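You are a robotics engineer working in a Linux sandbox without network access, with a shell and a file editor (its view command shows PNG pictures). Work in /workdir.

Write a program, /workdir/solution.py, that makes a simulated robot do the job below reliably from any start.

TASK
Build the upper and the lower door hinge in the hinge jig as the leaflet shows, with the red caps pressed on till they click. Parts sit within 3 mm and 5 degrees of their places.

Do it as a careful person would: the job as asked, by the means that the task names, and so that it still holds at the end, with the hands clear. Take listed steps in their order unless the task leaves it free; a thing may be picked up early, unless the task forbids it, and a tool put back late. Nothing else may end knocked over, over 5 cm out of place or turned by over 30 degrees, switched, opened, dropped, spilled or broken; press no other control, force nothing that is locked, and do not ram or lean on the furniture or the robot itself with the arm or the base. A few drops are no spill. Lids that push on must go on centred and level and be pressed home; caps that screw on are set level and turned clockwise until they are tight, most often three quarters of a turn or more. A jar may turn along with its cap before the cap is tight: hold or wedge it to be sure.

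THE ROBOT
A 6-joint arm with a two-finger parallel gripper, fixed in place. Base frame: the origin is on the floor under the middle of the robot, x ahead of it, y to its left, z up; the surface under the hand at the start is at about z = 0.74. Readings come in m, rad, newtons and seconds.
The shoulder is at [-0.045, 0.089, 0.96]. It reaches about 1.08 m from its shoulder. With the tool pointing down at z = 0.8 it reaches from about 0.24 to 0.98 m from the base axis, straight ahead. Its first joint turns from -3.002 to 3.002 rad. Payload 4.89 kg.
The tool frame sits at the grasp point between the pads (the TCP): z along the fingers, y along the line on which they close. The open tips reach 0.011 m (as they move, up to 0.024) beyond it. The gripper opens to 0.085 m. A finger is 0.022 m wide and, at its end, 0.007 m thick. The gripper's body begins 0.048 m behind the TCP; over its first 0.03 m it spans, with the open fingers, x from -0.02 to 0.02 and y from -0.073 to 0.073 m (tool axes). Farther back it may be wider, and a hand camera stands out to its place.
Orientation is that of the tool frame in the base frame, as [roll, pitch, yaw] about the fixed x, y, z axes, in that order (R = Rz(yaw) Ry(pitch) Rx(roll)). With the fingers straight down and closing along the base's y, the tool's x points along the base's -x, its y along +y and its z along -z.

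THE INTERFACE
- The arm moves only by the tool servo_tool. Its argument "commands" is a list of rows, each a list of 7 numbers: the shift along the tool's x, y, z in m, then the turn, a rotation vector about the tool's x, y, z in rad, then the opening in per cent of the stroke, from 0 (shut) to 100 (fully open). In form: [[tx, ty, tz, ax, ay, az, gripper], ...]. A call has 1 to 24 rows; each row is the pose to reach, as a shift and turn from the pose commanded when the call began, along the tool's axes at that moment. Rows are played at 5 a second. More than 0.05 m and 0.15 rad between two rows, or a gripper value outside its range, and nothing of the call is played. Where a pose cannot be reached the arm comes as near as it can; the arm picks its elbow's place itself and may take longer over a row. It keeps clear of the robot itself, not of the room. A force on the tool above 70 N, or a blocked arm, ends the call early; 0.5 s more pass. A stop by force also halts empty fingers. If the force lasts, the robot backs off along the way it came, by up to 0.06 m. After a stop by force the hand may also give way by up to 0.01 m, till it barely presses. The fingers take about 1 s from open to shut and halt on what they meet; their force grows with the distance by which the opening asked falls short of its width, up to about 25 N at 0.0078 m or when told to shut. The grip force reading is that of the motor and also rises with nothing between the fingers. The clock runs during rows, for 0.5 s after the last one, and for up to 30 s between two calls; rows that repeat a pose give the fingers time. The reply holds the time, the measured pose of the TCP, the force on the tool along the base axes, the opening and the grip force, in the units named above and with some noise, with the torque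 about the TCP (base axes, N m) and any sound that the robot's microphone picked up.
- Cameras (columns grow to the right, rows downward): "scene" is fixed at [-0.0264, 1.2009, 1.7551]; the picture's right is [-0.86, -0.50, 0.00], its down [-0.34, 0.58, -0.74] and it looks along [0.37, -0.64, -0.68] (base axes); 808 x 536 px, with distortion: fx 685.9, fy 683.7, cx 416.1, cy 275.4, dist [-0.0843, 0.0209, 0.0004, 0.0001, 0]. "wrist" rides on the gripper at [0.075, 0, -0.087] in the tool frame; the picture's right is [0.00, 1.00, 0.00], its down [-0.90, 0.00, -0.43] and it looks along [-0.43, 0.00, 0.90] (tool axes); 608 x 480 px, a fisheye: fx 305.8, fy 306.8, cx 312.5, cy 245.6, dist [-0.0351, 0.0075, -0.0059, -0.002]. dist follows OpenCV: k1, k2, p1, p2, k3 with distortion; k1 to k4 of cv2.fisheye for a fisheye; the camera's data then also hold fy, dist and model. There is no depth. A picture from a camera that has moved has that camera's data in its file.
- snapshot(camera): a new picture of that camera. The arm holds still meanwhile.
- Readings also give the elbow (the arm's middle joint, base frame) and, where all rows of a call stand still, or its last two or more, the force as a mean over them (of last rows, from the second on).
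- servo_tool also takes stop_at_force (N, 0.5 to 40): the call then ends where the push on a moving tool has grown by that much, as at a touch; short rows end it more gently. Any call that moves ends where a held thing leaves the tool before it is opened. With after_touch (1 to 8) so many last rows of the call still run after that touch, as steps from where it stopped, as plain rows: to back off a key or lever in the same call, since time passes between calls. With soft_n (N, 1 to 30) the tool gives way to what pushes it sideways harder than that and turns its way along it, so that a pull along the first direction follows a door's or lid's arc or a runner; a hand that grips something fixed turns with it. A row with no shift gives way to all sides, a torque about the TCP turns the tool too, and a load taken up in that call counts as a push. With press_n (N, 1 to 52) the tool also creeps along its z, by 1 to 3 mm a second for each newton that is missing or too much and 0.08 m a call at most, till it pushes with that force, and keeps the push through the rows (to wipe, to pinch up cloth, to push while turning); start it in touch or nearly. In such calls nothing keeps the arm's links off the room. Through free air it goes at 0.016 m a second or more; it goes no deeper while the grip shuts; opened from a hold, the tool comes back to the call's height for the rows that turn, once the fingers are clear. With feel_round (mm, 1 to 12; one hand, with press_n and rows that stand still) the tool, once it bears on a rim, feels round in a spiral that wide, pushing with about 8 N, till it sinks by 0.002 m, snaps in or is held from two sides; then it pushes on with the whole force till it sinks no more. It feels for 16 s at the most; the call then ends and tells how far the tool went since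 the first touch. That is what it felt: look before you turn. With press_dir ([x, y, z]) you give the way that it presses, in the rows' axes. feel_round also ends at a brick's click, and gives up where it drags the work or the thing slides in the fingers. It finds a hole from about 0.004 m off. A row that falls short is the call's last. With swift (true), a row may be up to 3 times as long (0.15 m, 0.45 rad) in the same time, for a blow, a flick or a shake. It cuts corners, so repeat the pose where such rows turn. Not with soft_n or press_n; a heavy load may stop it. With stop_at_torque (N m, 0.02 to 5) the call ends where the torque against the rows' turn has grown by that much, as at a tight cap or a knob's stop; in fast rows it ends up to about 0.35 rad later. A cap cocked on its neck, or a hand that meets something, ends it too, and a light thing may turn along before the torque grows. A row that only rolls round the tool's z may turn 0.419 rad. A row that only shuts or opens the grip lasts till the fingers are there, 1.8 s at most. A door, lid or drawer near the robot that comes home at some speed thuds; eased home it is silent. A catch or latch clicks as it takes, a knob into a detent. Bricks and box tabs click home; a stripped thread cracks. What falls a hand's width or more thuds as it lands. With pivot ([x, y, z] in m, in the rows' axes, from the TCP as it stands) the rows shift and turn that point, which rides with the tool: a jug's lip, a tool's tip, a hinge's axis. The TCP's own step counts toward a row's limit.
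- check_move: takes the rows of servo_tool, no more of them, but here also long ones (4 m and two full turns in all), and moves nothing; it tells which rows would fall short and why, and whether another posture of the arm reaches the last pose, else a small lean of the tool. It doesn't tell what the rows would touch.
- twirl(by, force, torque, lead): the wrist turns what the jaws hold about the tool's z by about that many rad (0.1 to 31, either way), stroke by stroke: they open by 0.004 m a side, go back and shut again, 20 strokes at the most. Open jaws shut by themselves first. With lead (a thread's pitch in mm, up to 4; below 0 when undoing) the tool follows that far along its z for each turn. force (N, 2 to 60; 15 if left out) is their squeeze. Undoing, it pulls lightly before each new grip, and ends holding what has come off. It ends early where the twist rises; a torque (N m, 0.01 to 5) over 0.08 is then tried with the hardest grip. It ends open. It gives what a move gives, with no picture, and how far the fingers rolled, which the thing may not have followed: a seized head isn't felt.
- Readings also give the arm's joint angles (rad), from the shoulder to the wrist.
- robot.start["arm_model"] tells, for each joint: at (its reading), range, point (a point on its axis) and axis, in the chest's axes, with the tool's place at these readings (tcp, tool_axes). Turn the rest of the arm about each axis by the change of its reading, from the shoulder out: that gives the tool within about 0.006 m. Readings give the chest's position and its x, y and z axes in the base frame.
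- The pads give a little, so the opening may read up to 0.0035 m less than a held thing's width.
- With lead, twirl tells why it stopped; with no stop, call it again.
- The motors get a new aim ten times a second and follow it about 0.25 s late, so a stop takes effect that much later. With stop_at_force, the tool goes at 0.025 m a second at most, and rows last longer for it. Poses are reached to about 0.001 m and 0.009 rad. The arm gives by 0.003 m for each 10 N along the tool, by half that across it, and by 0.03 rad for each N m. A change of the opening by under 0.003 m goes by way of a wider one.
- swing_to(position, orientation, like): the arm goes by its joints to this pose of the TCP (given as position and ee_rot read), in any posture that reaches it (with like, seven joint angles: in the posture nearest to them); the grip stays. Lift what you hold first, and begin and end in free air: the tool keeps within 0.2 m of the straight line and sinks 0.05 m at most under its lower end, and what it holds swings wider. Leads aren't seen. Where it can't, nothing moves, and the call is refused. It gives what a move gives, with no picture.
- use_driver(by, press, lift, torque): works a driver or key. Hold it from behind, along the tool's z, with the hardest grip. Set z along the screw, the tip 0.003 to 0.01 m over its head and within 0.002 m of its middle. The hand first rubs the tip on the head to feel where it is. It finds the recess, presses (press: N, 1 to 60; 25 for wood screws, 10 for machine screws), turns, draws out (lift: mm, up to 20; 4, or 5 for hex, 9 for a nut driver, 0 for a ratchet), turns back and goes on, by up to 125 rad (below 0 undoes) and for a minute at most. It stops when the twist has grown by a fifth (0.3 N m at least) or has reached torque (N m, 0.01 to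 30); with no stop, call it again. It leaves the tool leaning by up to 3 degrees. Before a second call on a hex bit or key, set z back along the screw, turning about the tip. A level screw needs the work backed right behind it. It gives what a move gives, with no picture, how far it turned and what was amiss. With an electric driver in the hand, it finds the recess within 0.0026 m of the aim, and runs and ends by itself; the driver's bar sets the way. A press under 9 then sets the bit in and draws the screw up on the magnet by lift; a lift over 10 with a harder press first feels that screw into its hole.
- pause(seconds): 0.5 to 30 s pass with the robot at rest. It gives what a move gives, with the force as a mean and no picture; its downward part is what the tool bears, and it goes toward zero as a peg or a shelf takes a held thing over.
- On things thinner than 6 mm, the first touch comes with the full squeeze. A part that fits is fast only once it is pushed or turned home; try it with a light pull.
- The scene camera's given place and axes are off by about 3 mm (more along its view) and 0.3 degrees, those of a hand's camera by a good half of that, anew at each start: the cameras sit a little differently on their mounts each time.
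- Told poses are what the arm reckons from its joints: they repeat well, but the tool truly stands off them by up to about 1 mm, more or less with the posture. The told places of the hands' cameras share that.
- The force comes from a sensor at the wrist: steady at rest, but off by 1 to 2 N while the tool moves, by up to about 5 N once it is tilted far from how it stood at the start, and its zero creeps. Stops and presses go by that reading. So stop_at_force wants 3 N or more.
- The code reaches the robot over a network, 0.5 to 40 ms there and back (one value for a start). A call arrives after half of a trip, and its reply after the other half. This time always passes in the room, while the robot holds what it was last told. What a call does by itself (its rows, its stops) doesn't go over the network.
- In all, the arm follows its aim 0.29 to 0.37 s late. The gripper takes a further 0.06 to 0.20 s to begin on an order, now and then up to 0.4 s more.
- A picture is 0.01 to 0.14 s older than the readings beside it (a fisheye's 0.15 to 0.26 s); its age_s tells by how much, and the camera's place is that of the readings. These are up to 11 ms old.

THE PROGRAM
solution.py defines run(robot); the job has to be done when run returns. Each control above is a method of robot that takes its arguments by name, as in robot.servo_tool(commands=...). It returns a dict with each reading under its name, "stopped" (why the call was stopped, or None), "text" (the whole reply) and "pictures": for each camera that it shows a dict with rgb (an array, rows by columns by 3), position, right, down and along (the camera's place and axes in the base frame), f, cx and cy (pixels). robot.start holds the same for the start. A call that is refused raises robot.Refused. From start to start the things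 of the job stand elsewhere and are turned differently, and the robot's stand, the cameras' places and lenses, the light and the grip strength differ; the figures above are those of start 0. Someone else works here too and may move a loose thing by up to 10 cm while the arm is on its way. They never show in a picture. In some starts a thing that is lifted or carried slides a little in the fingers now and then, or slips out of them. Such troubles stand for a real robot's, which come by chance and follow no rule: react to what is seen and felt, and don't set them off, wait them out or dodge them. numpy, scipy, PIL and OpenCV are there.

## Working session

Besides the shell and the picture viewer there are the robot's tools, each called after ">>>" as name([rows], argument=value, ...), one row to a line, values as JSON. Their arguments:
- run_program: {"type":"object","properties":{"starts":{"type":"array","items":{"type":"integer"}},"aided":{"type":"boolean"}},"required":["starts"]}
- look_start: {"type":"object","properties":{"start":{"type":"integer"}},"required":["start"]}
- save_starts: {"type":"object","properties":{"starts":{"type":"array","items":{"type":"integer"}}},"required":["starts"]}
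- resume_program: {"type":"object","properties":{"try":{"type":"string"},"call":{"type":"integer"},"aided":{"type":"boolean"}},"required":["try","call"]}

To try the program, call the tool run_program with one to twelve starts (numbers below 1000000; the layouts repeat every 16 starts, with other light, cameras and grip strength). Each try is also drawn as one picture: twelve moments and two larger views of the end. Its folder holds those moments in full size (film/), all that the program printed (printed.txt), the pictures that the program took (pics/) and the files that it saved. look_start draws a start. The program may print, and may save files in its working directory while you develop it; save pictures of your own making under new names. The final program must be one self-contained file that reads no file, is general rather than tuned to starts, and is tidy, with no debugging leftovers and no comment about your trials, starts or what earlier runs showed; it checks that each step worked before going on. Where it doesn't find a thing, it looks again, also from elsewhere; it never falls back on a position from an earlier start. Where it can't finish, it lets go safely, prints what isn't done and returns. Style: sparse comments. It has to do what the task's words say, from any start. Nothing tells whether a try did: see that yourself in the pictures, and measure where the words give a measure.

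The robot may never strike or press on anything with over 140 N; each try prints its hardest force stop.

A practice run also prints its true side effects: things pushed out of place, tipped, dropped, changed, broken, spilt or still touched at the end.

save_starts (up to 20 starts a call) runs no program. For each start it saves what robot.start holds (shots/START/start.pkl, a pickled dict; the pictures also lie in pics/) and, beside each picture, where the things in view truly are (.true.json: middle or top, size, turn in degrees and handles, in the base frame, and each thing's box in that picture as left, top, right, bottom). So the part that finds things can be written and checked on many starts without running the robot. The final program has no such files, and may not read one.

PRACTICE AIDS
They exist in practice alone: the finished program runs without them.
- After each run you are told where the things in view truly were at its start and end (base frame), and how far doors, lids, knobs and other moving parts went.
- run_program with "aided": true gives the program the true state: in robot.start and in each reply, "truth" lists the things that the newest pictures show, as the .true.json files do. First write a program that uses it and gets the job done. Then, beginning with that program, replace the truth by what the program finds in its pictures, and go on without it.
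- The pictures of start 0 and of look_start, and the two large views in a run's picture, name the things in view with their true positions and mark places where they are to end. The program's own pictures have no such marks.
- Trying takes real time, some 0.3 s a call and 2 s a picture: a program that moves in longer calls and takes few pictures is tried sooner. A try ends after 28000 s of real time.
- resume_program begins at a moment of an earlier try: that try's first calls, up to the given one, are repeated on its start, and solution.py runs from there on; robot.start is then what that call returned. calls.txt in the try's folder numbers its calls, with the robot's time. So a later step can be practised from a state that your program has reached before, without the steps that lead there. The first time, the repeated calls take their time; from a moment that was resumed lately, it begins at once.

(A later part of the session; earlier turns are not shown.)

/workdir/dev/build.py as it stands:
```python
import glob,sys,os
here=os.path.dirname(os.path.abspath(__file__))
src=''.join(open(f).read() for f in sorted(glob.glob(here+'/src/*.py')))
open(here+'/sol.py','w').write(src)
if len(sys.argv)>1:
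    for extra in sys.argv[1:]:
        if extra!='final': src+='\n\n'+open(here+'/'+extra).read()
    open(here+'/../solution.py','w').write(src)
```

```bash
cd /workdir/dev; sed -n 271,540p src/h_*.py; cat spy.py resume.py chaos.py
```

```text
    def confirm_load(self):
        if self.load is not None and (self.arm.gap < self.grasp.width - 0.004 or 'left the tool' in (self.arm.stopped or '')):
            self.world.astray.add(self.load.kind)
            self.load = None
            raise Trouble('it slipped from the fingers')

    def measure_load(self, margin):
        """Looks whether the part has slid or swung between the pads; such a reading has to fit better by a margin."""
        view, load = self.picture(), self.as_gripped
        point, camera, down = load.pose(self.grasp.point), self.mount.inv(), -Z @ view.tool.R * (1, 0, 1)
        held = lambda x: load.pose.turned(Y * x[2], point).moved(np.cross(Y, down) * x[0] + down * x[1])
        sight = Sight(view, load.shape, lambda x: camera @ held(x), [(pads(view.gap), view.tool)], view.beside_links)
        x = adjust([sight], (0.3 * MM, 0.3 * MM, 0.005), (3, 2))
        plain = best = sight.support(x)[0]
        swings = [(0, 0), *itertools.product((-0.2, -0.1, 0.1, 0.2), [0] if load.kind in ROUND else [0, -0.02, 0.02])]
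        for slide, (swing, lever) in itertools.product((0, 0.003, 0.006, 0.009), swings):
            spread = 0.15 * MM + abs(swing * lever) / 3, 0.004, 0.1 + abs(swing) / 2
            trial = adjust([sight], spread, (5, 3, 2), (swing * lever, slide, swing))
            share = sight.support(trial)[0]
            if share > max(best, plain + margin) and (abs(trial[1]) > 0.0028 or abs(trial[2]) > 0.08):
                x, best = trial, share
        self.load = load.at(held(x))
        self.load.quality = best

    def aim_load(self, target, entry, margin=0.12):
        """Brings the load over its target; returns the tool's pose at the seat."""
        self.travel((target.pose @ self.load.pose.inv()).raised(entry + 0.016))
        self.measure_load(margin)
        seat = target.pose @ self.load.pose.inv()
        if skeleton(seat) is None:
            raise Trouble('it has swung too far in the fingers')
        self.arm.move(seat.raised(entry + 0.003))
        self.arm.settle(seat.raised(entry + 0.003), self.load.pose.p, 0.7 * MM)
        self.confirm_load()
        return seat

    def lower(self, seat, entry):
        """Lowers the load by touch, slowly where it may catch; tells how far short of the seat it stopped."""
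        arm = self.arm
        heights, height = [], arm.aim.p[2] - seat.p[2]
        while height > -0.005:
            height -= 0.002 if height > entry - 0.004 or height < 0.018 else 0.005
            heights.append(arm.aim.raised(seat.p[2] + height - arm.aim.p[2]))
        if heights:
            arm.follow(heights, stop_at_force=5)
        self.confirm_load()
        return arm.pose.p[2] - seat.p[2]

    def let_go(self, opening):
        self.arm.grip(opening)
        self.load = None
        self.rise()

    def set_down(self, place):
        self.lower(self.aim_load(place.part, 0.003), 0.003)
        self.let_go(place.opening)
        self.world.loose.append(Part(place.part.kind, place.part.rest, place.part.pose, 0.7, 0.3))

    def insert(self, step, place):
        """Puts the load on its seat in the jig; tells whether it was felt to get there."""
        arm, entry = self.arm, step.entry
        tolerance = 0.0022 if step.goal.kind == 'pin' else 0.004
        arm.clicked = False
        for margin in (0.12, 0.04, 1):
            seat = self.aim_load(place.part, entry, margin)
            short = self.lower(seat, entry)
            for _ in range(3):
                if short < tolerance or arm.clicked:
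                    break
                arm.follow([arm.aim], rest=2, press_n=9, feel_round=3, press_dir=list(map(float, -Z @ arm.aim.R)))
                self.confirm_load()
                before, short = short, self.lower(seat, entry)
                if short > before - 0.001:
                    break
            if short < max(entry - 0.005, tolerance) or arm.clicked:
                break
            arm.shift(Z * 0.015)
        else:
            self.world.shunned.append(place.tool)
            raise Trouble('it does not go on')
        if step.goal.kind == 'cap':
            self.press(15)
        self.let_go(place.opening)
        return arm.clicked if step.goal.kind == 'cap' else abs(short) < tolerance

    def press(self, force):
        """Pushes down, a little at a time, till the cap clicks or the force is reached."""
        arm, pushed = self.arm, 0
        while not arm.clicked and arm.force[2] < force and pushed < force / 1500:
            pushed += 0.003
            arm.shift(-Z * 0.003, rest=2)
        if arm.force[2] > 4:
            arm.shift(Z * min(pushed, arm.force[2] / 2500))

    def press_cap(self, cap, goal):
        """Presses on a cap's top with the shut fingertips; tells whether it clicked or would go no further."""
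        arm = self.arm
        top = Pose(goal.pose(Z * (goal.shape.high[2] + tip_reach(0))), looking_down(self.world.front))
        self.travel(top.raised(cap.pose.p[2] - goal.pose.p[2] + 0.02), 0)
        arm.move(top.raised(-0.003), step=0.003, stop_at_force=5)
        arm.clicked = False
        self.press(45)
        home = arm.clicked or abs(arm.pose.p[2] - top.p[2]) < 0.0015
        self.rise()
        return home

    def free_hand(self):
        """Takes the hand up, and sets down what it still holds."""
        self.rise()
        self.confirm_load()
        if self.load is not None:
            spot = laid(self.load.kind, self.load.rest, free_spot(self.world))
            place = best_stance(self.world, turns_of(spot, True), self.grasp, lambda tool: norm(rotvec(tool.R @ self.arm.aim.R.T)))
            if place is None:
                raise Trouble('there is no place to set it down')
            self.set_down(place)

    # ------------------------------------------------------------ the steps

    def work_on(self, step):
        """Takes a part into the jig or, if it lies awkwardly, one move nearer to that."""
        world, perched, step.perched = self.world, step.perched, None
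        part, view = perched or self.seek(step)
        plan = plan_transfer(world, part, step.goal, step.ledge)
        if (plan is None or plan.pick.cost > 3) and self.make_room(part):
            return
        if plan is None:
            world.shunned.append(part.pose)
            raise Trouble('the hand cannot get at it')
        self.take(part, plan, view)
        if not plan.into_jig:
            return self.set_down(plan.place)
        felt = self.insert(step, plan.place)
        if felt and is_seated(find_in_jig([self.picture()], world, step), step.goal):
            world.built.append(step.goal)
        else:
            self.inspect(step, felt)

    def make_room(self, part):
        """Where the hand cannot get at a part, takes a neighbour away or pushes the part clear; tells whether it did."""
        world, arm = self.world, self.arm
        for other in sorted(world.loose, key=lambda other: norm(other.middle - part.middle))[1:4]:
            targets = turns_of(laid(other.kind, other.rest, free_spot(world)), True)
            close = norm(other.middle - part.middle) < other.shape.radius + part.shape.radius + 0.025
            plan = close and plan_move(world, other, targets, 0, False, np.inf)
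            if plan:
                self.take(other, plan, world.views[-1])
                self.set_down(plan.place)
                return True
        push = plan_push(world, part)
        if push:
            self.travel(push[0].raised(0.05), 0)
            if arm.move(push[0], stop_at_force=5):
                arm.move(push[1], stop_at_force=5)
                arm.shift((push[0].p - push[1].p) / 8)
            self.rise()
            world.astray.add(part.kind)
            world.views = []
            world.loose.remove(part)
            self.look_round(part.middle)
        return bool(push)

    def inspect(self, step, felt=False):
        """Looks at the jig: do bare pins still stand, is the step's part on its pin, and what lies about there?"""
        world, views = self.world, self.look_at_jig(0.4 * (step.tries % 3 - 1))
        for pin, bracket in zip(self.steps[:2], self.steps[2:4]):
            if pin.goal in world.built and bracket.goal not in world.built and views and not find_in_jig(views, world, pin):
                if bracket is not step or not find_in_jig(views, world, step, step.entry):
                    world.built.remove(pin.goal)
                    world.astray.add('pin')
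        part = find_in_jig(views, world, step, step.entry)
        if part and step.goal.kind == 'cap' and not felt:
            done = self.press_cap(part, step.goal)
        else:
            done = is_seated(part, step.goal) or felt and part is None and step.goal.kind != 'pin'
        if done:
            world.built.append(step.goal)
            return
        world.astray.add(step.goal.kind)
        for view in views:
            self.notice(view, world.jig((0.03, 0.02, 0)), 0.22)
        if part:
            world.loose = [other for other in world.loose if not collide(other, part)] + [part]
            step.perched, step.trouble = (part, views[-1]), 'it does not go down to its seat'

    def recover(self, step):
        """After a mishap: frees the hand and looks at what has happened."""
        world, place = self.world, self.arm.pose.p
        self.free_hand()
        world.views, world.loose = [], [part for part in world.loose if not part.leans or norm(part.middle - place) > 0.15]
        if world.off_jig(place) < 0.1 and step.goal.kind in world.astray:
            self.inspect(step)
        if step.goal not in world.built and not step.perched:
            self.look_round(place)

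    def check_hinges(self):
        """The steps whose parts are not seen in their places, of those that can be seen at the end."""
        steps = [step for step in self.steps if step.goal.kind not in ('pin', 'bush', 'washer')]
        for spin in (0, 0.7, -0.7):
            views = self.look_at_jig(spin) if steps else []
            steps = [step for step in steps if not is_seated(find_in_jig(views, self.world, step), step.goal)]
        return steps

    def left_to_do(self):
        return [step for step in self.steps if step.goal not in self.world.built]

    def build(self):
        self.get_bearings()
        world, self.steps = self.world, list(steps_for(self.world.jig))
        self.survey()
        while self.left_to_do():
            step = self.left_to_do()[0]
            step.tries += 1
            if step.tries > MOST_TRIES:
                raise Trouble(f'at the {step.name}, {step.trouble or "it does not get there"}')
            try:
                self.work_on(step)
            except (Trouble, self.robot.Refused) as trouble:
                step.trouble = trouble
                for _ in range(3):
                    with contextlib.suppress(Trouble, self.robot.Refused):
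                        self.recover(step)
                        break
                if self.load is not None:
                    raise
            if step.goal in world.built:
                world.astray &= {part.kind for part in world.loose if part.leans or world.off_jig(part.middle) < 0.03}

    def withdraw(self):
        """Lets go of what the hand may still hold, on the first thing below it, and takes the hand clear."""
        if self.load is not None:
            self.arm.shift(-Z * 0.15, step=0.01, stop_at_force=5)
            self.let_go(self.grasp.width + 0.014)
        if self.world is not None:
            self.rise()
            if skeleton(self.arm.aim.raised(0.06)) is not None:
                self.arm.shift(Z * 0.06)


def run(robot):
    builder = Builder(robot)
    try:
        builder.build()
        unseen = ', '.join(step.name for step in builder.check_hinges())
        print(f'All parts are fitted, but these are not seen in their places: {unseen}.' if unseen else 'Both hinges are built.')
    except (Trouble, robot.Refused) as trouble:
        left = ', '.join(step.name for step in builder.left_to_do()) if builder.steps else 'both hinges'
        print(f'Stopped: {trouble}. Not done: {left}.')
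    finally:
        builder.withdraw()
import pickle as _pk, time as _tm, traceback as _tb
_LOG=[]; _T=[0.0]; _N=[0]; _VIEWS=[]
def _ps(P): return f'({P.p[0]*1e3:.1f},{P.p[1]*1e3:.1f},{P.p[2]*1e3:.1f}) y{np.degrees(P.yaw):.1f} t{np.degrees(np.arccos(np.clip(P.R[2,2],-1,1))):.1f}'
def _rn(p): return 'L' if p.leans else RESTS[p.kind].index(p.rest)
def _f(a):
    if isinstance(a,Part): return f'{a.kind}/{_rn(a)} {_ps(Pose(a.middle,a.pose.R))} q{a.quality:.2f}'
    if isinstance(a,Pose): return _ps(a)
    if isinstance(a,Plan): return f"plan c{a.cost:.2f} w{a.grasp.width*1e3:.0f} pick {_ps(a.pick.tool)} o{a.pick.opening*1e3:.0f} {'jig' if a.into_jig else 'SPOT'} {_ps(a.place.tool)}"
    if isinstance(a,(list,tuple)): return '['+', '.join(_f(x) for x in a if not isinstance(x,View))+']'
    if isinstance(a,(float,np.floating)): return f'{a:.4f}'
    return str(a)
def _say(*a): print(f'[{_N[0]:3d} {_T[0]:5.0f}s]',*a)
class _Spy:
    def __init__(s,r): s._r=r; s.start=r.start; s.Refused=r.Refused
    def __getattr__(s,n):
        def call(**k):
            if _tm.process_time()>1300: raise SystemError('CPU LIMIT')
            try: r=getattr(s._r,n)(**k)
            except s.Refused as e: _say('REFUSED',n,e); raise
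            _N[0]+=1; _T[0]=r.get('t',_T[0])
            _LOG.append((n,k,{**r,'pictures':{c:{a:b for a,b in p.items() if a!='rgb'} for c,p in r.get('pictures',{}).items()}}))
            if r.get('stopped') and 'as much as was asked' not in r['stopped']: _say('   STOP',r['stopped'][:110],r['position'],r['force'])
            for l in r['text'].splitlines():
                if l.startswith('heard'): _say('   HEARD',l)
            return r
        return call
def _wrap(cls,name,show):
    fn=getattr(cls,name) if cls else globals()[name]
    def w(*a,**k):
        t=_tm.process_time()
        try: r=fn(*a,**k)
        except Trouble as e:
            if not getattr(e,'said',0): _say('TROUBLE in',name,e); e.said=1
            raise
        m=show(a,r)
        if m is not None: _say(name,m,f'<{_tm.process_time()-t:.1f}s>' if _tm.process_time()-t>2 else '')
        return r
    setattr(cls,name,w) if cls else globals().__setitem__(name,w)
def _keep(a,r):
    b=a[0]; w=b.world
    _VIEWS.append(dict(call=_N[0],cam='wrist' if r.fisheye else 'scene',tool=(b.arm.pose.p,b.arm.pose.R),gap=b.arm.gap,mount=(b.mount.p,b.mount.R),tint=b.tint,by=_tb.extract_stack()[-3].name,
        load=b.load and (b.load.kind,b.load.pose.p,b.load.pose.R,b.grasp.point),
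        world=w and dict(astray=set(w.astray),**{k:getattr(w,k) and (getattr(w,k).p,getattr(w,k).R) for k in('jig','board','leaflet')},**{k:[(p.kind,p.rest,p.pose.p,p.pose.R,p.quality,p.doubt) for p in getattr(w,k)] for k in('loose','built')})))
_wrap(Builder,'picture',_keep)
for _n in ('find_jig','find_board','find_leaflet'): _wrap(None,_n,lambda a,r:_f(r))
_wrap(None,'calibrate',lambda a,r:f'{_ps(r[0])} {((MOUNT.inv()@r[1]).p*1e3).round(1)} {(rotvec((MOUNT.inv()@r[1]).R)*1e3).round(1)} q{r[2]:.2f}')
def _truth(): return [t for n,k,r in _LOG[::-1] if n=='snapshot' for t in [r.get('truth',[])]][0]
_KIND={'hinge pin':'pin','flanged bush':'bush','nylon washer':'washer','red locking cap':'cap'}
def _err(kind,pose):
    """true minus believed middle (base, mm), true tilt minus believed, yaw"""
    m=pose(SHAPES[kind].middle); T=[t for t in _truth() if _KIND.get(t['name'],t['name'].replace('hinge ',''))==kind]
    if not T: return ''
    t=min(T,key=lambda t:norm(t['centre']-m))
    return f" ERR {((t['centre']-m)*1e3).round(1)} tilt {t['tilt']-np.degrees(np.arccos(np.clip(pose.R[2,2],-1,1))):.0f}"+('' if kind in ROUND else f" yaw {np.degrees(wrap(np.radians(t['yaw'])-pose.yaw)):.0f}")
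_wrap(Builder,'survey',lambda a,r:' '.join(f"{p.kind.replace(' ','')[:7]}/{_rn(p)}" for p in sorted(a[0].world.loose,key=lambda p:p.kind)))
_wrap(Builder,'seek',lambda a,r:_f(r[0])+_err(r[0].kind,r[0].pose))
_wrap(Builder,'take',lambda a,r:f'{_f(a[2])} gap {a[0].arm.gap*1e3:.1f}')
_ml=Builder.measure_load
def _ml2(b,m):
    p=b.as_gripped.pose; r=_ml(b,m); pt=b.grasp.point
    _say('in hand',((b.load.pose(pt)-p(pt))*1e3).round(1),f'{np.degrees(rotvec(b.load.pose.R@p.R.T)[1]):.1f}deg q{b.load.quality:.2f}'+_err(b.load.kind,b.arm.pose@b.load.pose)); return r
Builder.measure_load=_ml2
_wrap(Builder,'lower',lambda a,r:f'short {r*1e3:.1f} off {((a[0].arm.pose.p-a[1].p)*1e3).round(1)[:2]} f{a[0].arm.force}')
_wrap(None,'find_in_jig',lambda a,r:f'{a[2].name.replace(" of the "," ")[:-6]}: '+('None' if r is None else f'{((r.pose.p-a[2].goal.pose.p)*1e3).round(1)} {"seated" if is_seated(r,a[2].goal) else "OFF"}')+_err(a[2].goal.kind,a[2].goal.pose))
for _n in ('travel','insert','confirm_load','aim_load','get_bearings'): _wrap(Builder,_n,lambda a,r:None)
_wrap(Builder,'press_cap',lambda a,r:r)
_wrap(Builder,'work_on',lambda a,r:f'=== DONE {a[1].name}' if a[1].goal in a[0].world.built else 'NOT YET')
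_wrap(Builder,'recover',lambda a,r:f'=== DONE {a[1].name}' if a[1].goal in a[0].world.built else 'RECOVERED')
_wrap(Builder,'inspect',lambda a,r:f'perched {bool(a[1].perched)}')
_wrap(Builder,'make_room',lambda a,r:r)
_wrap(None,'plan_push',lambda a,r:_f(r))
_wrap(Builder,'look_round',lambda a,r:' '.join(_f(p) for p in a[0].world.loose if norm((p.middle-a[1])[:2])<.2 and (p.fallen or p.kind in a[0].world.astray)))
_wrap(None,'porch',lambda a,r:None if r else 'NO PORCH')
_wrap(None,'plan_transfer',lambda a,r:None if r else 'NO PLAN')
_run=run
def run(robot):
    try: _run(_Spy(robot))
    except Exception: print(_tb.format_exc())
    finally:
        _say('cpu',round(_tm.process_time()),'rss',__import__('resource').getrusage(0).ru_maxrss//1024)
        _pk.dump((_LOG,_VIEWS,{**robot.start,'pictures':{c:{a:b for a,b in p.items() if a!='rgb'} for c,p in robot.start['pictures'].items()}}),open('log.pkl','wb'))
        print('\n'*3+' '*3000)
import pickle as _pk2
_FROM={}
for _l in open('/workdir/dev/resume.txt'):
    _r,_c=_l.split(); _log,_views,_=_pk2.load(open(f'/workdir/runs/{_r}/log.pkl','rb')); _c=int(_c)
    _FROM[_r,_c]=(np.array(_log[_c-1][2]['position']),[v for v in _views if v['call']>=_c][0]); del _log,_views
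_survey0=Builder.survey
def _bearings(b):
    p=np.array(b.robot.start['position']); _,st=min(_FROM.values(),key=lambda f:norm(f[0]-p)); W=st['world']
    w=b.world=World(Pose(*W['jig'])); w.astray=set(W['astray']); w.board=Pose(*W['board']); w.leaflet=Pose(*W['leaflet'])
    w.loose=[Part(a,r,Pose(p,R),q,di) for a,r,p,R,q,di in W['loose']]; b.mount=Pose(*st['mount']); b.tint=st['tint']
    def once():
        del b.survey; w.built=[s.goal for s in b.steps[:len(W['built'])]]; b.surveys=1; b.recover(b.left_to_do()[0])
    b.survey=once
Builder.get_bearings=_bearings
_todo0=Builder.left_to_do
def _todo1(b):
    left=_todo0(b); b._n=getattr(b,'_n',None) or (len(b.world.built) if 'survey' not in b.__dict__ else None)
    if b._n is not None and len(b.world.built)>b._n: raise SystemError('STEP DONE')
    return left
Builder.left_to_do=_todo1
_CH={'rng':None,'seen':set()}
_P_DROP=0.4
_travel0=Builder.travel
def _travel1(b,target,opening=None):
    if _CH['rng'] is None: _CH['rng']=np.random.default_rng(int(np.asarray(b.robot.start['pictures']['scene']['rgb'],np.int64).sum()))
    rng=_CH['rng']; step=b.left_to_do()[0] if b.steps and b.left_to_do() else None
    if b.load is None or step in _CH['seen'] or b.world.off_jig(target.p)>0.02: return _travel0(b,target,opening)
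    _CH['seen'].add(step)
    if rng.random()>_P_DROP: return _travel0(b,target,opening)
    follow=b.arm.follow
    def bad(path,opening=None,**k):
        del b.arm.follow
        n=max(1,len(path)-1-int(rng.random()**1.5*min(len(path),12))); arm=b.arm; gap=arm.gap
        head=list(path[:n+3]); tail=head[-8:]; head=head[:-8]
        if head: follow(head)
        rows=[[*map(float,s.p),*map(float,rotvec(s.R)),100*(0 if i<len(tail)-4 else gap+.02)/STROKE] for i,s in enumerate(arm.aim.inv()@p for p in tail+tail[-1:]*2)]
        arm.read(b.robot.servo_tool(commands=rows)); arm.aim=arm.pose
        _say('CHAOS drop',b.load.kind,'near jig xy',(b.world.jig.inv()(path[n].p)*1e3).round())
        arm.shift(Z*.03,gap+.02); arm.grip(0)
        if arm.gap>gap-.003: _say('CHAOS still held')
    b.arm.follow=bad
    return _travel0(b,target,opening)
Builder.travel=_travel1
```

```bash
cd /workdir/dev; python build.py spy.py resume.py; sed -n '222,226p;312,316p' ../runs/010_start76/calls.txt | cut -c1-160
```

```text
222 490.7 s servo_tool
223 490.7 s snapshot
224 495.4 s servo_tool
225 495.4 s snapshot
226 499.5 s servo_tool
312 704.5 s servo_tool
313 704.5 s snapshot
314 709.2 s servo_tool
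315 709.2 s snapshot
316 715.5 s servo_tool
```

>>> resume_program(try="010_start76", call=224, aided=true)

```text
start 76: the program ran to its end; ended at 718 s after 95 calls; force stops 0; side effects: none; picture: runs/013_start76/film.png
truly, at the start (base frame, m): hinge pin middle [0.406, 0.549, 0.777], turned 167.0 degrees; short hinge bracket middle [0.635, -0.111, 0.76], turned -23.0 degrees; short hinge leaf middle [0.715, -0.016, 0.758], turned 34.0 degrees; flanged bush middle [0.847, 0.382, 0.748], turned -137.0 degrees; flanged bush middle [0.578, 0.458, 0.758], turned -91.0 degrees; nylon washer middle [0.645, 0.561, 0.761], turned -91.0 degrees; hinge pin middle [0.687, 0.478, 0.787], turned -44.0 degrees; long hinge bracket middle [0.421, 0.012, 0.76], turned -109.0 degrees; long hinge leaf middle [0.608, -0.237, 0.758], turned 66.0 degrees; flanged bush middle [0.442, 0.236, 0.748], turned 1.0 degrees; flanged bush middle [0.577, 0.406, 0.758], turned -91.0 degrees; nylon washer middle [0.644, 0.509, 0.761], turned -91.0 degrees; red locking cap middle [0.444, 0.461, 0.748], turned -26.0 degrees; red locking cap middle [0.738, 0.33, 0.748], turned 166.0 degrees; leaflet middle [0.892, 0.086, 0.873], turned -96.0 degrees
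truly, at the end (base frame, m): hinge pin middle [0.58, 0.155, 0.791], turned 68.0 degrees; short hinge bracket middle [0.595, 0.29, 0.78], turned -90.0 degrees; short hinge leaf middle [0.715, -0.016, 0.758], turned 34.0 degrees; flanged bush middle [0.58, 0.155, 0.788], turned 44.0 degrees; flanged bush middle [0.578, 0.458, 0.758], turned -91.0 degrees; nylon washer middle [0.645, 0.561, 0.761], turned -91.0 degrees; hinge pin middle [0.58, 0.29, 0.791], turned -59.0 degrees; long hinge bracket middle [0.605, 0.155, 0.78], turned -90.0 degrees; long hinge leaf middle [0.608, -0.237, 0.758], turned 66.0 degrees; flanged bush middle [0.58, 0.29, 0.788], turned 0.0 degrees; flanged bush middle [0.577, 0.406, 0.758], turned -91.0 degrees; nylon washer middle [0.644, 0.509, 0.761], turned -91.0 degrees; red locking cap middle [0.444, 0.461, 0.748], turned -26.0 degrees; red locking cap middle [0.738, 0.33, 0.748], turned 166.0 degrees; leaflet middle [0.892, 0.086, 0.873], turned -96.0 degrees; peg board middle [0.644, 0.483, 0.753], turned -91.0 degrees
```

```bash
cd /workdir/dev; cut -c1-220 ../runs/013_start76/printed.txt | grep -v '^\s*$' | head -70
```

```text
[  4   502s] find_in_jig bush lower: None ERR [100.9  72.1 -38.7] tilt 113 
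[  4   502s] inspect perched False <4.8s>
[  8   513s] look_round bush/1 (577.9,406.5,757.7) y89.0 t180.0 q0.66 bush/2 (680.9,227.3,749.6) y-75.6 t111.8 q0.81 
[  8   513s] recover RECOVERED <6.0s>
[ 10   516s] seek bush/2 (681.0,227.5,749.8) y-75.0 t109.9 q0.89 ERR [-0.  -0.5 -0.8] tilt 3 
[ 16   531s]    STOP stopped in row 7: the held thing left the tool; the commanded pose is now the measured one [0.6849, 0.2373, 0.8759] [0.3, -0.7, -0.4]
[ 16   531s] TROUBLE in confirm_load it slipped from the fingers
[ 20   539s] find_in_jig bush lower: None ERR [100.9 -46.9 -38.7] tilt 113 
[ 20   539s] inspect perched False <2.3s>
[ 24   547s] look_round bush/1 (578.2,406.0,757.7) y89.0 t180.0 q0.69 bush/1 (683.0,112.1,748.0) y180.0 t180.0 q0.73 <3.0s>
[ 24   547s] recover RECOVERED <5.3s>
[ 26   551s] seek bush/2 (680.9,107.7,749.8) y45.2 t110.1 q0.85 ERR [ 0.1  0.3 -0.8] tilt 3 <3.6s>
[ 26   551s] plan_transfer NO PLAN <16.1s>
[ 26   551s] plan_push [(664.9,107.7,782.0) y-90.0 t180.0, (694.9,107.7,782.0) y-90.0 t180.0] 
[ 36   592s] look_round bush/2 (690.0,107.8,749.8) y44.7 t110.5 q0.77 <3.5s>
[ 36   592s] make_room True <4.2s>
[ 36   592s] work_on NOT YET <23.8s>
[ 38   597s] seek bush/2 (690.8,108.2,749.7) y43.1 t110.7 q0.88 ERR [-0.8 -0.2 -0.7] tilt 2 <2.2s>
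[ 42   612s] TROUBLE in take the fingers met something
[ 47   621s] find_in_jig bush lower: None ERR [109.9 -46.9 -38.7] tilt 113 
[ 47   621s] inspect perched False <5.0s>
[ 51   632s] look_round bush/2 (689.9,107.8,749.8) y45.6 t111.2 q0.82 <2.6s>
[ 51   632s] recover RECOVERED <7.6s>
[ 53   637s] seek bush/2 (690.5,108.2,749.7) y45.1 t110.9 q0.87 ERR [-0.5 -0.2 -0.7] tilt 2 
[ 59   653s] take plan c5.05 w24 pick (699.3,117.2,767.4) y-134.6 t155.7 o29 SPOT (552.7,-94.0,767.6) y-135.0 t157.5 gap 24.0 
[ 61   656s] in hand [-0.1  0.  -0. ] -0.0deg q0.72 ERR [ 0.1  0.1 -0.4] tilt 1
[ 63   659s] lower short -0.2 off [0.2 0.4] f[ 0.6 -0.6  0.4] 
[ 65   662s] work_on NOT YET <6.9s>
[ 67   665s] seek bush/2 (543.3,-102.2,749.8) y44.3 t110.7 q0.92 ERR [ 0.7  0.2 -0.8] tilt 2 
[ 73   676s] take plan c2.72 w24 pick (538.3,-107.0,769.4) y-136.3 t144.4 o38 SPOT (554.9,-102.5,767.3) y180.0 t145.9 gap 23.7 
[ 75   680s] in hand [0.1 0.  0.6] -0.2deg q0.71 ERR [-0.3 -0.1 -0.7] tilt -0
[ 77   683s] lower short -0.2 off [ 0.6 -0.1] f[ 1.6 -0.5  0.3] 
[ 79   687s] work_on NOT YET 
[ 81   691s] seek bush/0 (545.0,-102.4,747.8) y0.0 t0.0 q0.76 ERR [1.  0.4 0.2] tilt -0 
[ 87   704s] take plan c0.00 w14 pick (545.0,-102.4,768.9) y150.0 t180.0 o28 jig (580.0,154.9,808.8) y179.8 t180.0 gap 13.6 
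[ 89   708s] in hand [0.2 0.  0.2] 0.1deg q0.62 ERR [ 0.5  0.9 -1.4] tilt 1
[ 91   713s] lower short 1.8 off [0.2 0.1] f[0.3 0.2 1.1] 
[ 94   717s] find_in_jig bush lower: [0.5 0.2 0. ] seated ERR [-0.1  0.1  0.3] tilt -0 
[ 94   717s] work_on === DONE bush of the lower hinge <2.5s>
Traceback (most recent call last):
  File "solution.py", line 2008, in run
    try: _run(_Spy(robot))
         ~~~~^^^^^^^^^^^^^
  File "solution.py", line 1922, in run
    builder.build()
    ~~~~~~~~~~~~~^^
  File "solution.py", line 1890, in build
    while self.left_to_do():
          ~~~~~~~~~~~~~~~^^
  File "solution.py", line 2033, in _todo1
    if b._n is not None and len(b.world.built)>b._n: raise SystemError('STEP DONE')
                                                     ^^^^^^^^^^^^^^^^^^^^^^^^^^^^^^
SystemError: STEP DONE
[ 95   718s] cpu 67 rss 230
```

>>> resume_program(try="010_start76", call=314, aided=true)

```text
start 76: the program ran to its end; ended at 755 s after 25 calls; force stops 0; side effects: none; picture: runs/014_start76/film.png
truly, at the start (base frame, m): hinge pin middle [0.406, 0.549, 0.777], turned 167.0 degrees; short hinge bracket middle [0.635, -0.111, 0.76], turned -23.0 degrees; short hinge leaf middle [0.715, -0.016, 0.758], turned 34.0 degrees; flanged bush middle [0.847, 0.382, 0.748], turned -137.0 degrees; flanged bush middle [0.578, 0.458, 0.758], turned -91.0 degrees; nylon washer middle [0.645, 0.561, 0.761], turned -91.0 degrees; hinge pin middle [0.687, 0.478, 0.787], turned -44.0 degrees; long hinge bracket middle [0.421, 0.012, 0.76], turned -109.0 degrees; long hinge leaf middle [0.608, -0.237, 0.758], turned 66.0 degrees; flanged bush middle [0.442, 0.236, 0.748], turned 1.0 degrees; flanged bush middle [0.577, 0.406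, 0.758], turned -91.0 degrees; nylon washer middle [0.644, 0.509, 0.761], turned -91.0 degrees; red locking cap middle [0.444, 0.461, 0.748], turned -26.0 degrees; red locking cap middle [0.738, 0.33, 0.748], turned 166.0 degrees; leaflet middle [0.892, 0.086, 0.873], turned -96.0 degrees
truly, at the end (base frame, m): hinge pin middle [0.58, 0.155, 0.791], turned 68.0 degrees; short hinge bracket middle [0.595, 0.29, 0.78], turned -90.0 degrees; short hinge leaf middle [0.581, 0.275, 0.802], turned -180.0 degrees; flanged bush middle [0.681, 0.227, 0.749], turned -35.0 degrees; flanged bush middle [0.563, -0.101, 0.748], turned -4.0 degrees; nylon washer middle [0.645, 0.561, 0.761], turned -91.0 degrees; hinge pin middle [0.58, 0.29, 0.791], turned -59.0 degrees; long hinge bracket middle [0.606, 0.155, 0.78], turned -90.0 degrees; long hinge leaf middle [0.608, -0.237, 0.758], turned 66.0 degrees; flanged bush middle [0.577, 0.406, 0.758], turned -91.0 degrees; nylon washer middle [0.644, 0.509, 0.761], turned -91.0 degrees; red locking cap middle [0.444, 0.461, 0.748], turned -26.0 degrees; red locking cap middle [0.738, 0.33, 0.748], turned 166.0 degrees; peg board middle [0.644, 0.483, 0.753], turned -91.0 degrees; leaflet middle [0.892, 0.086, 0.873], turned -96.0 degrees
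```

```bash
cd /workdir/dev; cut -c1-220 ../runs/014_start76/printed.txt | grep -v '^\s*$' | head -14; cat lg.py; python lg.py 013_start76 10 18
```

```text
[  4   714s] find_in_jig leaf upper: None ERR [ 134.5 -291.   -43.5] tilt -0 yaw -146 
[  4   714s] inspect perched False <3.0s>
[  8   723s] look_round bush/2 (681.0,226.6,749.5) y-74.5 t111.8 q0.88 bush/1 (578.0,406.0,757.6) y89.0 t180.0 q0.57 
[  8   723s] recover RECOVERED <3.8s>
[ 10   727s] seek short leaf/0 (715.0,-16.3,757.1) y33.8 t0.0 q0.77 ERR [0.  0.3 0.9] tilt -0 yaw 0 
[ 16   737s] take plan c0.29 w48 pick (698.8,7.9,775.1) y123.8 t180.0 o62 jig (580.4,245.9,819.5) y-90.2 t180.0 gap 48.0 
[ 19   744s] in hand [-0.3  0.   0.2] -0.0deg q0.63 ERR [-0.2  0.2  1.2] tilt -0 yaw -0
[ 21   750s] lower short -0.2 off [0.4 0.1] f[ 0.6 -0.4 -1.7] 
[ 24   754s] find_in_jig leaf upper: [ 0.4  0.6 -1.1] seated ERR [ 0.5 -0.   0.5] tilt -0 yaw 0 
[ 24   754s] work_on === DONE leaf of the upper hinge <2.3s>
Traceback (most recent call last):
  File "solution.py", line 2008, in run
    try: _run(_Spy(robot))
         ~~~~^^^^^^^^^^^^^
"""lg.py RUN a b : calls with force, gap, truth of things near the tool"""
from t1 import *
import sys,glob
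def load(run):
    d=glob.glob(f'/workdir/runs/{int(run):03d}_*')[0] if str(run).isdigit() else glob.glob(f'/workdir/runs/{run}*')[0]
    return d,*pickle.load(open(d+'/log.pkl','rb'))
def restore(d,st,log):
    import json
    from PIL import Image
    pic=dict(log[st['call']-1][2]['pictures'][st['cam']])
    files=sorted((f for f in glob.glob(d+'/pics/*.png') if '/000_' not in f),key=lambda f:int(f.split('/')[-1].split('_')[0]))
    pic['rgb']=np.array(Image.open(files[sum(n=='snapshot' for n,_,_ in log[:st['call']-1])]))
    v=View(pic,Pose(*st['tool']),st['gap'],Pose(*st['mount']),st['tint']) if st['cam']=='wrist' else View(pic)
    v.rgb=pic['rgb']; w=None
    if st['world']:
        W=st['world']; w=World(Pose(*W['jig'])); w.astray=W.get('astray',set()); w.board=W['board'] and Pose(*W['board']); w.leaflet=W['leaflet'] and Pose(*W['leaflet'])
        for k in('loose','built'): setattr(w,k,[Part(a,RESTS[a][b] if isinstance(b,int) else b,Pose(p,R),q,di) for a,b,p,R,q,di in W[k]])
    return v,w
if __name__=='__main__':
    d,log,views,start=load(sys.argv[1]); a,b=int(sys.argv[2]),int(sys.argv[3]); near=float(sys.argv[4]) if len(sys.argv)>4 else .08
    by={v['call']:v['by'] for v in views}; p=np.zeros(3)
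    for i in range(a,b+1):
        n,k,r=log[i-1]
        if n=='snapshot':
            print(i,'snap',by.get(i),'|','; '.join(f"{t['name'].replace('hinge ','')} {np.round(np.array(t['centre'])*1e3).astype(int)} y{t['yaw']:.0f} t{t['tilt']:.0f}" for t in r.get('truth',[]) if 'centre' in t and norm(np.array(t['centre'][:2])-p[:2])<near))
        else:
            p=np.array(r['position'])
            print(i,f"t{r['t']:.0f} rows{len(k.get('commands',[]))}",{a:b for a,b in k.items() if a not in('commands','press_dir')} or '',(p*1e3).round(1),np.degrees(r['ee_rot']).round(1),'f',r['force'],f"gap {r['finger_gap']*1e3:.1f}",(r['stopped'] or '')[:50],r.get('heard',''))
10 snap look_at | 
11 t523 rows6  [685.5 237.1 807. ] [-160.1    0.  -165.2] f [-0.1, -0.3, 0.2] gap 30.1  
12 snap take | flanged bush [681 227 749] y-35 t113
13 t525 rows2  [685.4 237.1 798.7] [-160.1    0.  -163.9] f [-0.7, 0.1, 0.6] gap 30.1  
14 t526 rows2 {'stop_at_force': 6} [685.3 236.9 771.3] [-160.1    0.  -163.9] f [0.2, -0.5, 0.6] gap 30.1  
15 t528 rows3  [685.3 237.  771.3] [-160.3    0.  -163.9] f [-0.1, -0.4, 0.2] gap 16.0  
16 t531 rows7  [684.9 237.3 875.9] [-160.1    0.  -163.9] f [0.3, -0.7, -0.4] gap 0.0 stopped in row 7: the held thing left the tool; th 
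17 t534 rows14  [610.6 167.  905.3] [-180.     0.   110.9] f [0.6, -0.4, 0.6] gap 85.1  
18 snap look_at | pin [580 155 791] y68 t0; long bracket [606 155 780] y-90 t0
```

```bash
cd /workdir/dev; grep -n "CHAOS\|DONE\|Stopped" ../runs/010_start76/printed.txt | cut -c1-200; wc -l ../runs/010_start76/calls.txt; sed -n '300,345p' ../runs/010_start76/calls.txt | tr '\n' ';' | cut -c1-1500
```

```text
13:[ 31    80s] CHAOS drop pin near jig xy [-124.  -50.  162.]
24:[ 57   131s] work_on === DONE pin of the upper hinge 
44:[108   234s] work_on === DONE pin of the lower hinge <5.8s>
54:[135   304s] work_on === DONE bracket of the upper hinge <4.8s>
60:[151   332s] work_on === DONE bracket of the lower hinge <2.6s>
66:[167   357s] work_on === DONE bush of the upper hinge 
69:[177   373s] CHAOS drop bush near jig xy [ 68.  -0. 120.]
118:[295   667s] work_on === DONE bush of the lower hinge 
122:[305   689s] CHAOS drop short leaf near jig xy [-23.   0. 142.]
168:Stopped: at the leaf of the upper hinge, it is nowhere to be seen. Not done: leaf of the upper hinge, leaf of the lower hinge, top bush of the upper hinge, top bush of the lower hinge, washer of t
437 ../runs/010_start76/calls.txt
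300 675.5 s servo_tool;301 677.5 s servo_tool;302 679.4 s servo_tool;303 681.3 s servo_tool;304 686.2 s servo_tool;305 688.9 s servo_tool;306 689.9 s servo_tool;307 692.2 s servo_tool;308 693.9 s servo_tool;309 693.9 s snapshot;310 698.8 s servo_tool;311 698.8 s snapshot;312 704.5 s servo_tool;313 704.5 s snapshot;314 709.2 s servo_tool;315 709.2 s snapshot;316 715.5 s servo_tool;317 715.5 s snapshot;318 717.5 s servo_tool;319 717.5 s snapshot;320 719.6 s servo_tool;321 719.6 s snapshot;322 721.9 s servo_tool;323 721.9 s snapshot;324 723.9 s servo_tool;325 723.9 s snapshot;326 726.1 s servo_tool;327 726.1 s snapshot;328 760.7 s servo_tool;329 760.8 s snapshot;330 764.2 s servo_tool;331 764.2 s snapshot;332 767.7 s servo_tool;333 767.7 s snapshot;334 772.0 s servo_tool;335 772.0 s snapshot;336 775.4 s servo_tool;337 775.4 s snapshot;338 779.0 s servo_tool;339 779.0 s snapshot;340 812.9 s servo_tool;341 812.9 s snapshot;342 817.0 s servo_tool;343 817.0 s snapshot;344 824.0 s servo_tool;345 824.0 s snapshot;
```

```bash
cd /workdir/dev; python build.py spy.py
```

```text
(no output)
```

>>> run_program(starts=[81,83,95,84,85,86,92,93], aided=true)

```text
start 81: the program ran to its end; ended at 484 s after 265 calls; force stops 0; side effects: none; picture: runs/015_start81/film.png
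truly, at the start (base frame, m): hinge pin middle [0.612, -0.405, 0.777], turned 45.0 degrees; short hinge bracket middle [0.174, -1.015, 0.76], turned -2.0 degrees; short hinge leaf middle [0.143, -0.593, 0.758], turned 139.0 degrees; flanged bush middle [0.347, -0.38, 0.748], turned -24.0 degrees; flanged bush middle [0.434, -0.492, 0.758], turned -135.0 degrees; nylon washer middle [0.554, -0.464, 0.761], turned -135.0 degrees; hinge pin middle [0.501, -0.703, 0.777], turned -67.0 degrees; long hinge bracket middle [-0.057, -0.938, 0.76], turned 24.0 degrees; long hinge leaf middle [0.055, -0.801, 0.758], turned 3.0 degrees; flanged bush middle [0.411, -0.804, 0.748], turned 96.0 degrees; flanged bush middle [0.398, -0.529, 0.758], turned -135.0 degrees; nylon washer middle [0.517, -0.501, 0.761], turned -135.0 degrees; red locking cap middle [0.694, -0.57, 0.748], turned 129.0 degrees; red locking cap middle [0.5, -0.312, 0.748], turned -18.0 degrees
truly, at the end (base frame, m): short hinge bracket middle [0.343, -0.64, 0.78], turned -135.0 degrees; short hinge leaf middle [0.322, -0.64, 0.802], turned 136.0 degrees; nylon washer middle [0.237, -0.724, 0.816], turned -106.0 degrees; long hinge bracket middle [0.255, -0.743, 0.78], turned -135.0 degrees; long hinge leaf middle [0.219, -0.743, 0.802], turned 135.0 degrees; nylon washer middle [0.333, -0.629, 0.816], turned -120.0 degrees; red locking cap middle [0.237, -0.725, 0.827], turned 99.0 degrees; red locking cap middle [0.332, -0.629, 0.827], turned -48.0 degrees; leaflet middle [0.496, -0.933, 0.873], turned -130.0 degrees; peg board middle [0.499, -0.52, 0.753], turned -135.0 degrees

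start 83: the program ran to its end; ended at 456 s after 248 calls; force stops 0; side effects: none; picture: runs/015_start83/film.png
truly, at the start (base frame, m): hinge pin middle [0.5, 0.38, 0.777], turned -154.0 degrees; short hinge bracket middle [0.618, -0.089, 0.76], turned -97.0 degrees; short hinge leaf middle [0.476, 0.15, 0.758], turned -164.0 degrees; flanged bush middle [0.501, 0.241, 0.748], turned -35.0 degrees; flanged bush middle [0.617, 0.426, 0.758], turned -85.0 degrees; nylon washer middle [0.673, 0.535, 0.761], turned -85.0 degrees; hinge pin middle [0.736, 0.305, 0.748], turned 9.0 degrees; long hinge bracket middle [0.722, -0.183, 0.76], turned -15.0 degrees; long hinge leaf middle [0.49, -0.122, 0.758], turned 57.0 degrees; flanged bush middle [0.552, 0.073, 0.748], turned 76.0 degrees; flanged bush middle [0.621, 0.375, 0.758], turned -85.0 degrees; nylon washer middle [0.677, 0.483, 0.761], turned -85.0 degrees; red locking cap middle [0.953, 0.378, 0.748], turned 94.0 degrees; red locking cap middle [0.773, 0.21, 0.748], turned -157.0 degrees
truly, at the end (base frame, m): short hinge bracket middle [0.645, 0.24, 0.78], turned -90.0 degrees; short hinge leaf middle [0.63, 0.225, 0.802], turned -179.0 degrees; nylon washer middle [0.63, 0.105, 0.816], turned -136.0 degrees; long hinge bracket middle [0.655, 0.105, 0.78], turned -90.0 degrees; long hinge leaf middle [0.63, 0.08, 0.802], turned -180.0 degrees; nylon washer middle [0.63, 0.24, 0.816], turned -136.0 degrees; red locking cap middle [0.63, 0.105, 0.827], turned 109.0 degrees; red locking cap middle [0.63, 0.24, 0.827], turned -156.0 degrees; leaflet middle [0.927, 0.093, 0.873], turned -82.0 degrees; peg board middle [0.679, 0.457, 0.753], turned -85.0 degrees

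start 95: the program ran to its end; ended at 452 s after 248 calls; force stops 0; side effects: none; picture: runs/015_start95/film.png
truly, at the start (base frame, m): hinge pin middle [0.855, 0.036, 0.787], turned -78.0 degrees; short hinge bracket middle [0.53, -0.499, 0.76], turned 157.0 degrees; short hinge leaf middle [0.594, -0.667, 0.758], turned 137.0 degrees; flanged bush middle [0.585, -0.105, 0.748], turned -160.0 degrees; flanged bush middle [0.788, -0.068, 0.758], turned -135.0 degrees; nylon washer middle [0.907, -0.04, 0.761], turned -135.0 degrees; hinge pin middle [0.873, -0.147, 0.787], turned -157.0 degrees; long hinge bracket middle [0.257, -0.324, 0.76], turned -139.0 degrees; long hinge leaf middle [0.404, -0.351, 0.758], turned 163.0 degrees; flanged bush middle [0.819, 0.005, 0.758], turned -83.0 degrees; flanged bush middle [0.751, -0.104, 0.758], turned -135.0 degrees; nylon washer middle [0.87, -0.077, 0.761], turned -135.0 degrees; red locking cap middle [0.835, -0.261, 0.748], turned 61.0 degrees; red locking cap middle [1.014, -0.183, 0.748], turned -160.0 degrees
truly, at the end (base frame, m): short hinge bracket middle [0.696, -0.216, 0.78], turned -136.0 degrees; short hinge leaf middle [0.675, -0.216, 0.802], turned 135.0 degrees; flanged bush middle [0.686, -0.205, 0.788], turned -159.0 degrees; flanged bush middle [0.591, -0.3, 0.806], turned -165.0 degrees; nylon washer middle [0.59, -0.3, 0.816], turned 180.0 degrees; long hinge bracket middle [0.609, -0.318, 0.78], turned -135.0 degrees; long hinge leaf middle [0.573, -0.318, 0.802], turned 135.0 degrees; flanged bush middle [0.59, -0.3, 0.788], turned -83.0 degrees; flanged bush middle [0.686, -0.205, 0.806], turned -135.0 degrees; nylon washer middle [0.686, -0.205, 0.816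], turned 134.0 degrees; red locking cap middle [0.686, -0.205, 0.827], turned 91.0 degrees; red locking cap middle [0.59, -0.3, 0.827], turned 170.0 degrees; leaflet middle [0.884, -0.47, 0.873], turned -130.0 degrees; peg board middle [0.852, -0.095, 0.753], turned -135.0 degrees

start 84: the program ran to its end; ended at 480 s after 265 calls; force stops 0; side effects: none; picture: runs/015_start84/film.png
truly, at the start (base frame, m): hinge pin middle [0.541, 0.422, 0.777], turned 46.0 degrees; short hinge bracket middle [0.543, 0.017, 0.76], turned 103.0 degrees; short hinge leaf middle [0.772, 0.302, 0.758], turned 48.0 degrees; flanged bush middle [0.602, 0.698, 0.758], turned 143.0 degrees; flanged bush middle [0.611, 0.564, 0.758], turned -89.0 degrees; nylon washer middle [0.675, 0.669, 0.761], turned -89.0 degrees; hinge pin middle [0.673, 0.749, 0.777], turned -57.0 degrees; long hinge bracket middle [0.55, -0.117, 0.76], turned 95.0 degrees; long hinge leaf middle [0.471, 0.278, 0.758], turned -38.0 degrees; flanged bush middle [0.473, 0.511, 0.748], turned 21.0 degrees; flanged bush middle [0.611, 0.513, 0.758], turned -89.0 degrees; nylon washer middle [0.675, 0.617, 0.761], turned -89.0 degrees; red locking cap middle [0.75, 0.623, 0.758], turned 109.0 degrees; red locking cap middle [0.515, 0.582, 0.748], turned -49.0 degrees
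truly, at the end (base frame, m): short hinge bracket middle [0.645, 0.39, 0.78], turned -91.0 degrees; short hinge leaf middle [0.63, 0.375, 0.802], turned 180.0 degrees; nylon washer middle [0.629, 0.255, 0.816], turned -120.0 degrees; long hinge bracket middle [0.655, 0.255, 0.78], turned -90.0 degrees; long hinge leaf middle [0.63, 0.23, 0.802], turned -180.0 degrees; nylon washer middle [0.63, 0.39, 0.816], turned -106.0 degrees; red locking cap middle [0.629, 0.255, 0.827], turned 94.0 degrees; red locking cap middle [0.63, 0.39, 0.827], turned -64.0 degrees; leaflet middle [0.946, 0.242, 0.873], turned -97.0 degrees; peg board middle [0.675, 0.591, 0.753], turned -89.0 degrees

start 85: the program ran to its end; ended at 460 s after 260 calls; force stops 0; side effects: none; picture: runs/015_start85/film.png
truly, at the start (base frame, m): hinge pin middle [0.691, 0.589, 0.787], turned -37.0 degrees; short hinge bracket middle [0.717, 0.129, 0.76], turned -104.0 degrees; short hinge leaf middle [0.506, 0.022, 0.758], turned 15.0 degrees; flanged bush middle [0.67, 0.476, 0.758], turned 150.0 degrees; flanged bush middle [0.542, 0.537, 0.758], turned -82.0 degrees; nylon washer middle [0.592, 0.649, 0.761], turned -82.0 degrees; hinge pin middle [0.79, 0.46, 0.777], turned -129.0 degrees; long hinge bracket middle [0.645, -0.024, 0.76], turned 176.0 degrees; long hinge leaf middle [0.521, -0.116, 0.758], turned -79.0 degrees; flanged bush middle [0.371, 0.603, 0.748], turned 24.0 degrees; flanged bush middle [0.55, 0.485, 0.758], turned -82.0 degrees; nylon washer middle [0.599, 0.598, 0.761], turned -82.0 degrees; red locking cap middle [0.806, 0.655, 0.748], turned 87.0 degrees; red locking cap middle [0.708, 0.365, 0.748], turned -70.0 degrees; peg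 board middle [0.603, 0.572, 0.753], turned -82.0 degrees
truly, at the end (base frame, m): short hinge bracket middle [0.595, 0.39, 0.78], turned -90.0 degrees; short hinge leaf middle [0.581, 0.375, 0.802], turned 180.0 degrees; nylon washer middle [0.579, 0.255, 0.816], turned -120.0 degrees; long hinge bracket middle [0.605, 0.255, 0.78], turned -90.0 degrees; long hinge leaf middle [0.58, 0.23, 0.802], turned 180.0 degrees; nylon washer middle [0.58, 0.39, 0.816], turned -90.0 degrees; red locking cap middle [0.58, 0.255, 0.827], turned 57.0 degrees; red locking cap middle [0.58, 0.39, 0.827], turned -71.0 degrees; peg board middle [0.603, 0.572, 0.753], turned -82.0 degrees; leaflet middle [0.893, 0.21, 0.873], turned -89.0 degrees

start 86: the program ran to its end; ended at 490 s after 263 calls; force stops 0; side effects: none; picture: runs/015_start86/film.png
truly, at the start (base frame, m): hinge pin middle [0.48, 0.508, 0.787], turned 152.0 degrees; short hinge bracket middle [0.782, -0.167, 0.76], turned -101.0 degrees; short hinge leaf middle [0.472, 0.018, 0.758], turned 105.0 degrees; flanged bush middle [0.631, 0.587, 0.748], turned -164.0 degrees; flanged bush middle [0.493, 0.391, 0.758], turned -91.0 degrees; nylon washer middle [0.56, 0.493, 0.761], turned -91.0 degrees; hinge pin middle [0.607, 0.458, 0.787], turned 22.0 degrees; long hinge bracket middle [0.61, -0.069, 0.76], turned 14.0 degrees; long hinge leaf middle [0.531, -0.251, 0.758], turned 13.0 degrees; flanged bush middle [0.626, 0.512, 0.758], turned -101.0 degrees; flanged bush middle [0.492, 0.339, 0.758], turned -91.0 degrees; nylon washer middle [0.559, 0.441, 0.761], turned -91.0 degrees; red locking cap middle [0.722, 0.086, 0.748], turned 71.0 degrees; red locking cap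 middle [0.818, 0.486, 0.748], turned -88.0 degrees; peg board middle [0.558, 0.415, 0.753], turned -91.0 degrees; leaflet middle [0.887, 0.176, 0.873], turned -85.0 degrees
truly, at the end (base frame, m): short hinge bracket middle [0.595, 0.24, 0.78], turned -90.0 degrees; short hinge leaf middle [0.58, 0.225, 0.802], turned 179.0 degrees; nylon washer middle [0.579, 0.105, 0.816], turned -143.0 degrees; long hinge bracket middle [0.605, 0.105, 0.78], turned -91.0 degrees; long hinge leaf middle [0.58, 0.08, 0.802], turned 180.0 degrees; nylon washer middle [0.58, 0.24, 0.816], turned -107.0 degrees; red locking cap middle [0.58, 0.24, 0.827], turned 86.0 degrees; red locking cap middle [0.58, 0.105, 0.827], turned -118.0 degrees; leaflet middle [0.887, 0.176, 0.873], turned -85.0 degrees; peg board middle [0.558, 0.415, 0.753], turned -91.0 degrees

start 92: the program ran to its end; ended at 442 s after 247 calls; force stops 0; side effects: none; picture: runs/015_start92/film.png
truly, at the start (base frame, m): hinge pin middle [0.406, 0.549, 0.777], turned 167.0 degrees; short hinge bracket middle [0.635, -0.111, 0.76], turned -23.0 degrees; short hinge leaf middle [0.715, -0.016, 0.758], turned 34.0 degrees; flanged bush middle [0.847, 0.382, 0.748], turned -137.0 degrees; flanged bush middle [0.578, 0.458, 0.758], turned -91.0 degrees; nylon washer middle [0.645, 0.561, 0.761], turned -91.0 degrees; hinge pin middle [0.687, 0.478, 0.787], turned -44.0 degrees; long hinge bracket middle [0.421, 0.012, 0.76], turned -109.0 degrees; long hinge leaf middle [0.608, -0.237, 0.758], turned 66.0 degrees; flanged bush middle [0.442, 0.236, 0.748], turned 1.0 degrees; flanged bush middle [0.577, 0.406, 0.758], turned -91.0 degrees; nylon washer middle [0.644,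 0.509, 0.761], turned -91.0 degrees; red locking cap middle [0.444, 0.461, 0.748], turned -26.0 degrees; red locking cap middle [0.738, 0.33, 0.748], turned 166.0 degrees; leaflet middle [0.892, 0.086, 0.873], turned -96.0 degrees
truly, at the end (base frame, m): short hinge bracket middle [0.595, 0.29, 0.78], turned -89.0 degrees; short hinge leaf middle [0.58, 0.275, 0.802], turned 180.0 degrees; nylon washer middle [0.58, 0.155, 0.816], turned -120.0 degrees; long hinge bracket middle [0.605, 0.155, 0.78], turned -90.0 degrees; long hinge leaf middle [0.58, 0.13, 0.802], turned 180.0 degrees; nylon washer middle [0.58, 0.29, 0.816], turned -106.0 degrees; red locking cap middle [0.58, 0.155, 0.827], turned -56.0 degrees; red locking cap middle [0.58, 0.29, 0.827], turned 166.0 degrees; peg board middle [0.644, 0.483, 0.753], turned -91.0 degrees; leaflet middle [0.892, 0.086, 0.873], turned -96.0 degrees

start 93: the program ran to its end; ended at 690 s after 349 calls; force stops 0; side effects: none; picture: runs/015_start93/film.png
truly, at the start (base frame, m): hinge pin middle [0.808, 0.372, 0.777], turned -86.0 degrees; short hinge bracket middle [0.536, -0.187, 0.76], turned -41.0 degrees; short hinge leaf middle [0.617, -0.326, 0.758], turned 167.0 degrees; flanged bush middle [0.463, 0.11, 0.748], turned 90.0 degrees; flanged bush middle [0.548, 0.348, 0.758], turned -93.0 degrees; nylon washer middle [0.619, 0.449, 0.761], turned -93.0 degrees; hinge pin middle [0.708, 0.066, 0.777], turned -145.0 degrees; long hinge bracket middle [0.774, -0.185, 0.76], turned 44.0 degrees; long hinge leaf middle [0.387, 0.006, 0.758], turned 128.0 degrees; flanged bush middle [0.419, 0.361, 0.748], turned 129.0 degrees; flanged bush middle [0.546, 0.296, 0.758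], turned -93.0 degrees; nylon washer middle [0.616, 0.397, 0.761], turned -93.0 degrees; red locking cap middle [0.607, 0.297, 0.758], turned -24.0 degrees; red locking cap middle [0.72, 0.184, 0.748], turned -114.0 degrees; leaflet middle [0.876, 0.12, 0.873], turned -91.0 degrees
truly, at the end (base frame, m): short hinge bracket middle [0.595, 0.189, 0.78], turned -90.0 degrees; short hinge leaf middle [0.58, 0.175, 0.802], turned 180.0 degrees; nylon washer middle [0.58, 0.055, 0.816], turned -120.0 degrees; long hinge bracket middle [0.605, 0.055, 0.78], turned -90.0 degrees; long hinge leaf middle [0.58, 0.03, 0.802], turned 180.0 degrees; nylon washer middle [0.58, 0.19, 0.816], turned -108.0 degrees; red locking cap middle [0.58, 0.055, 0.827], turned -54.0 degrees; red locking cap middle [0.58, 0.19, 0.827], turned -114.0 degrees; leaflet middle [0.876, 0.12, 0.873], turned -91.0 degrees; peg board middle [0.615, 0.371, 0.753], turned -93.0 degrees
```

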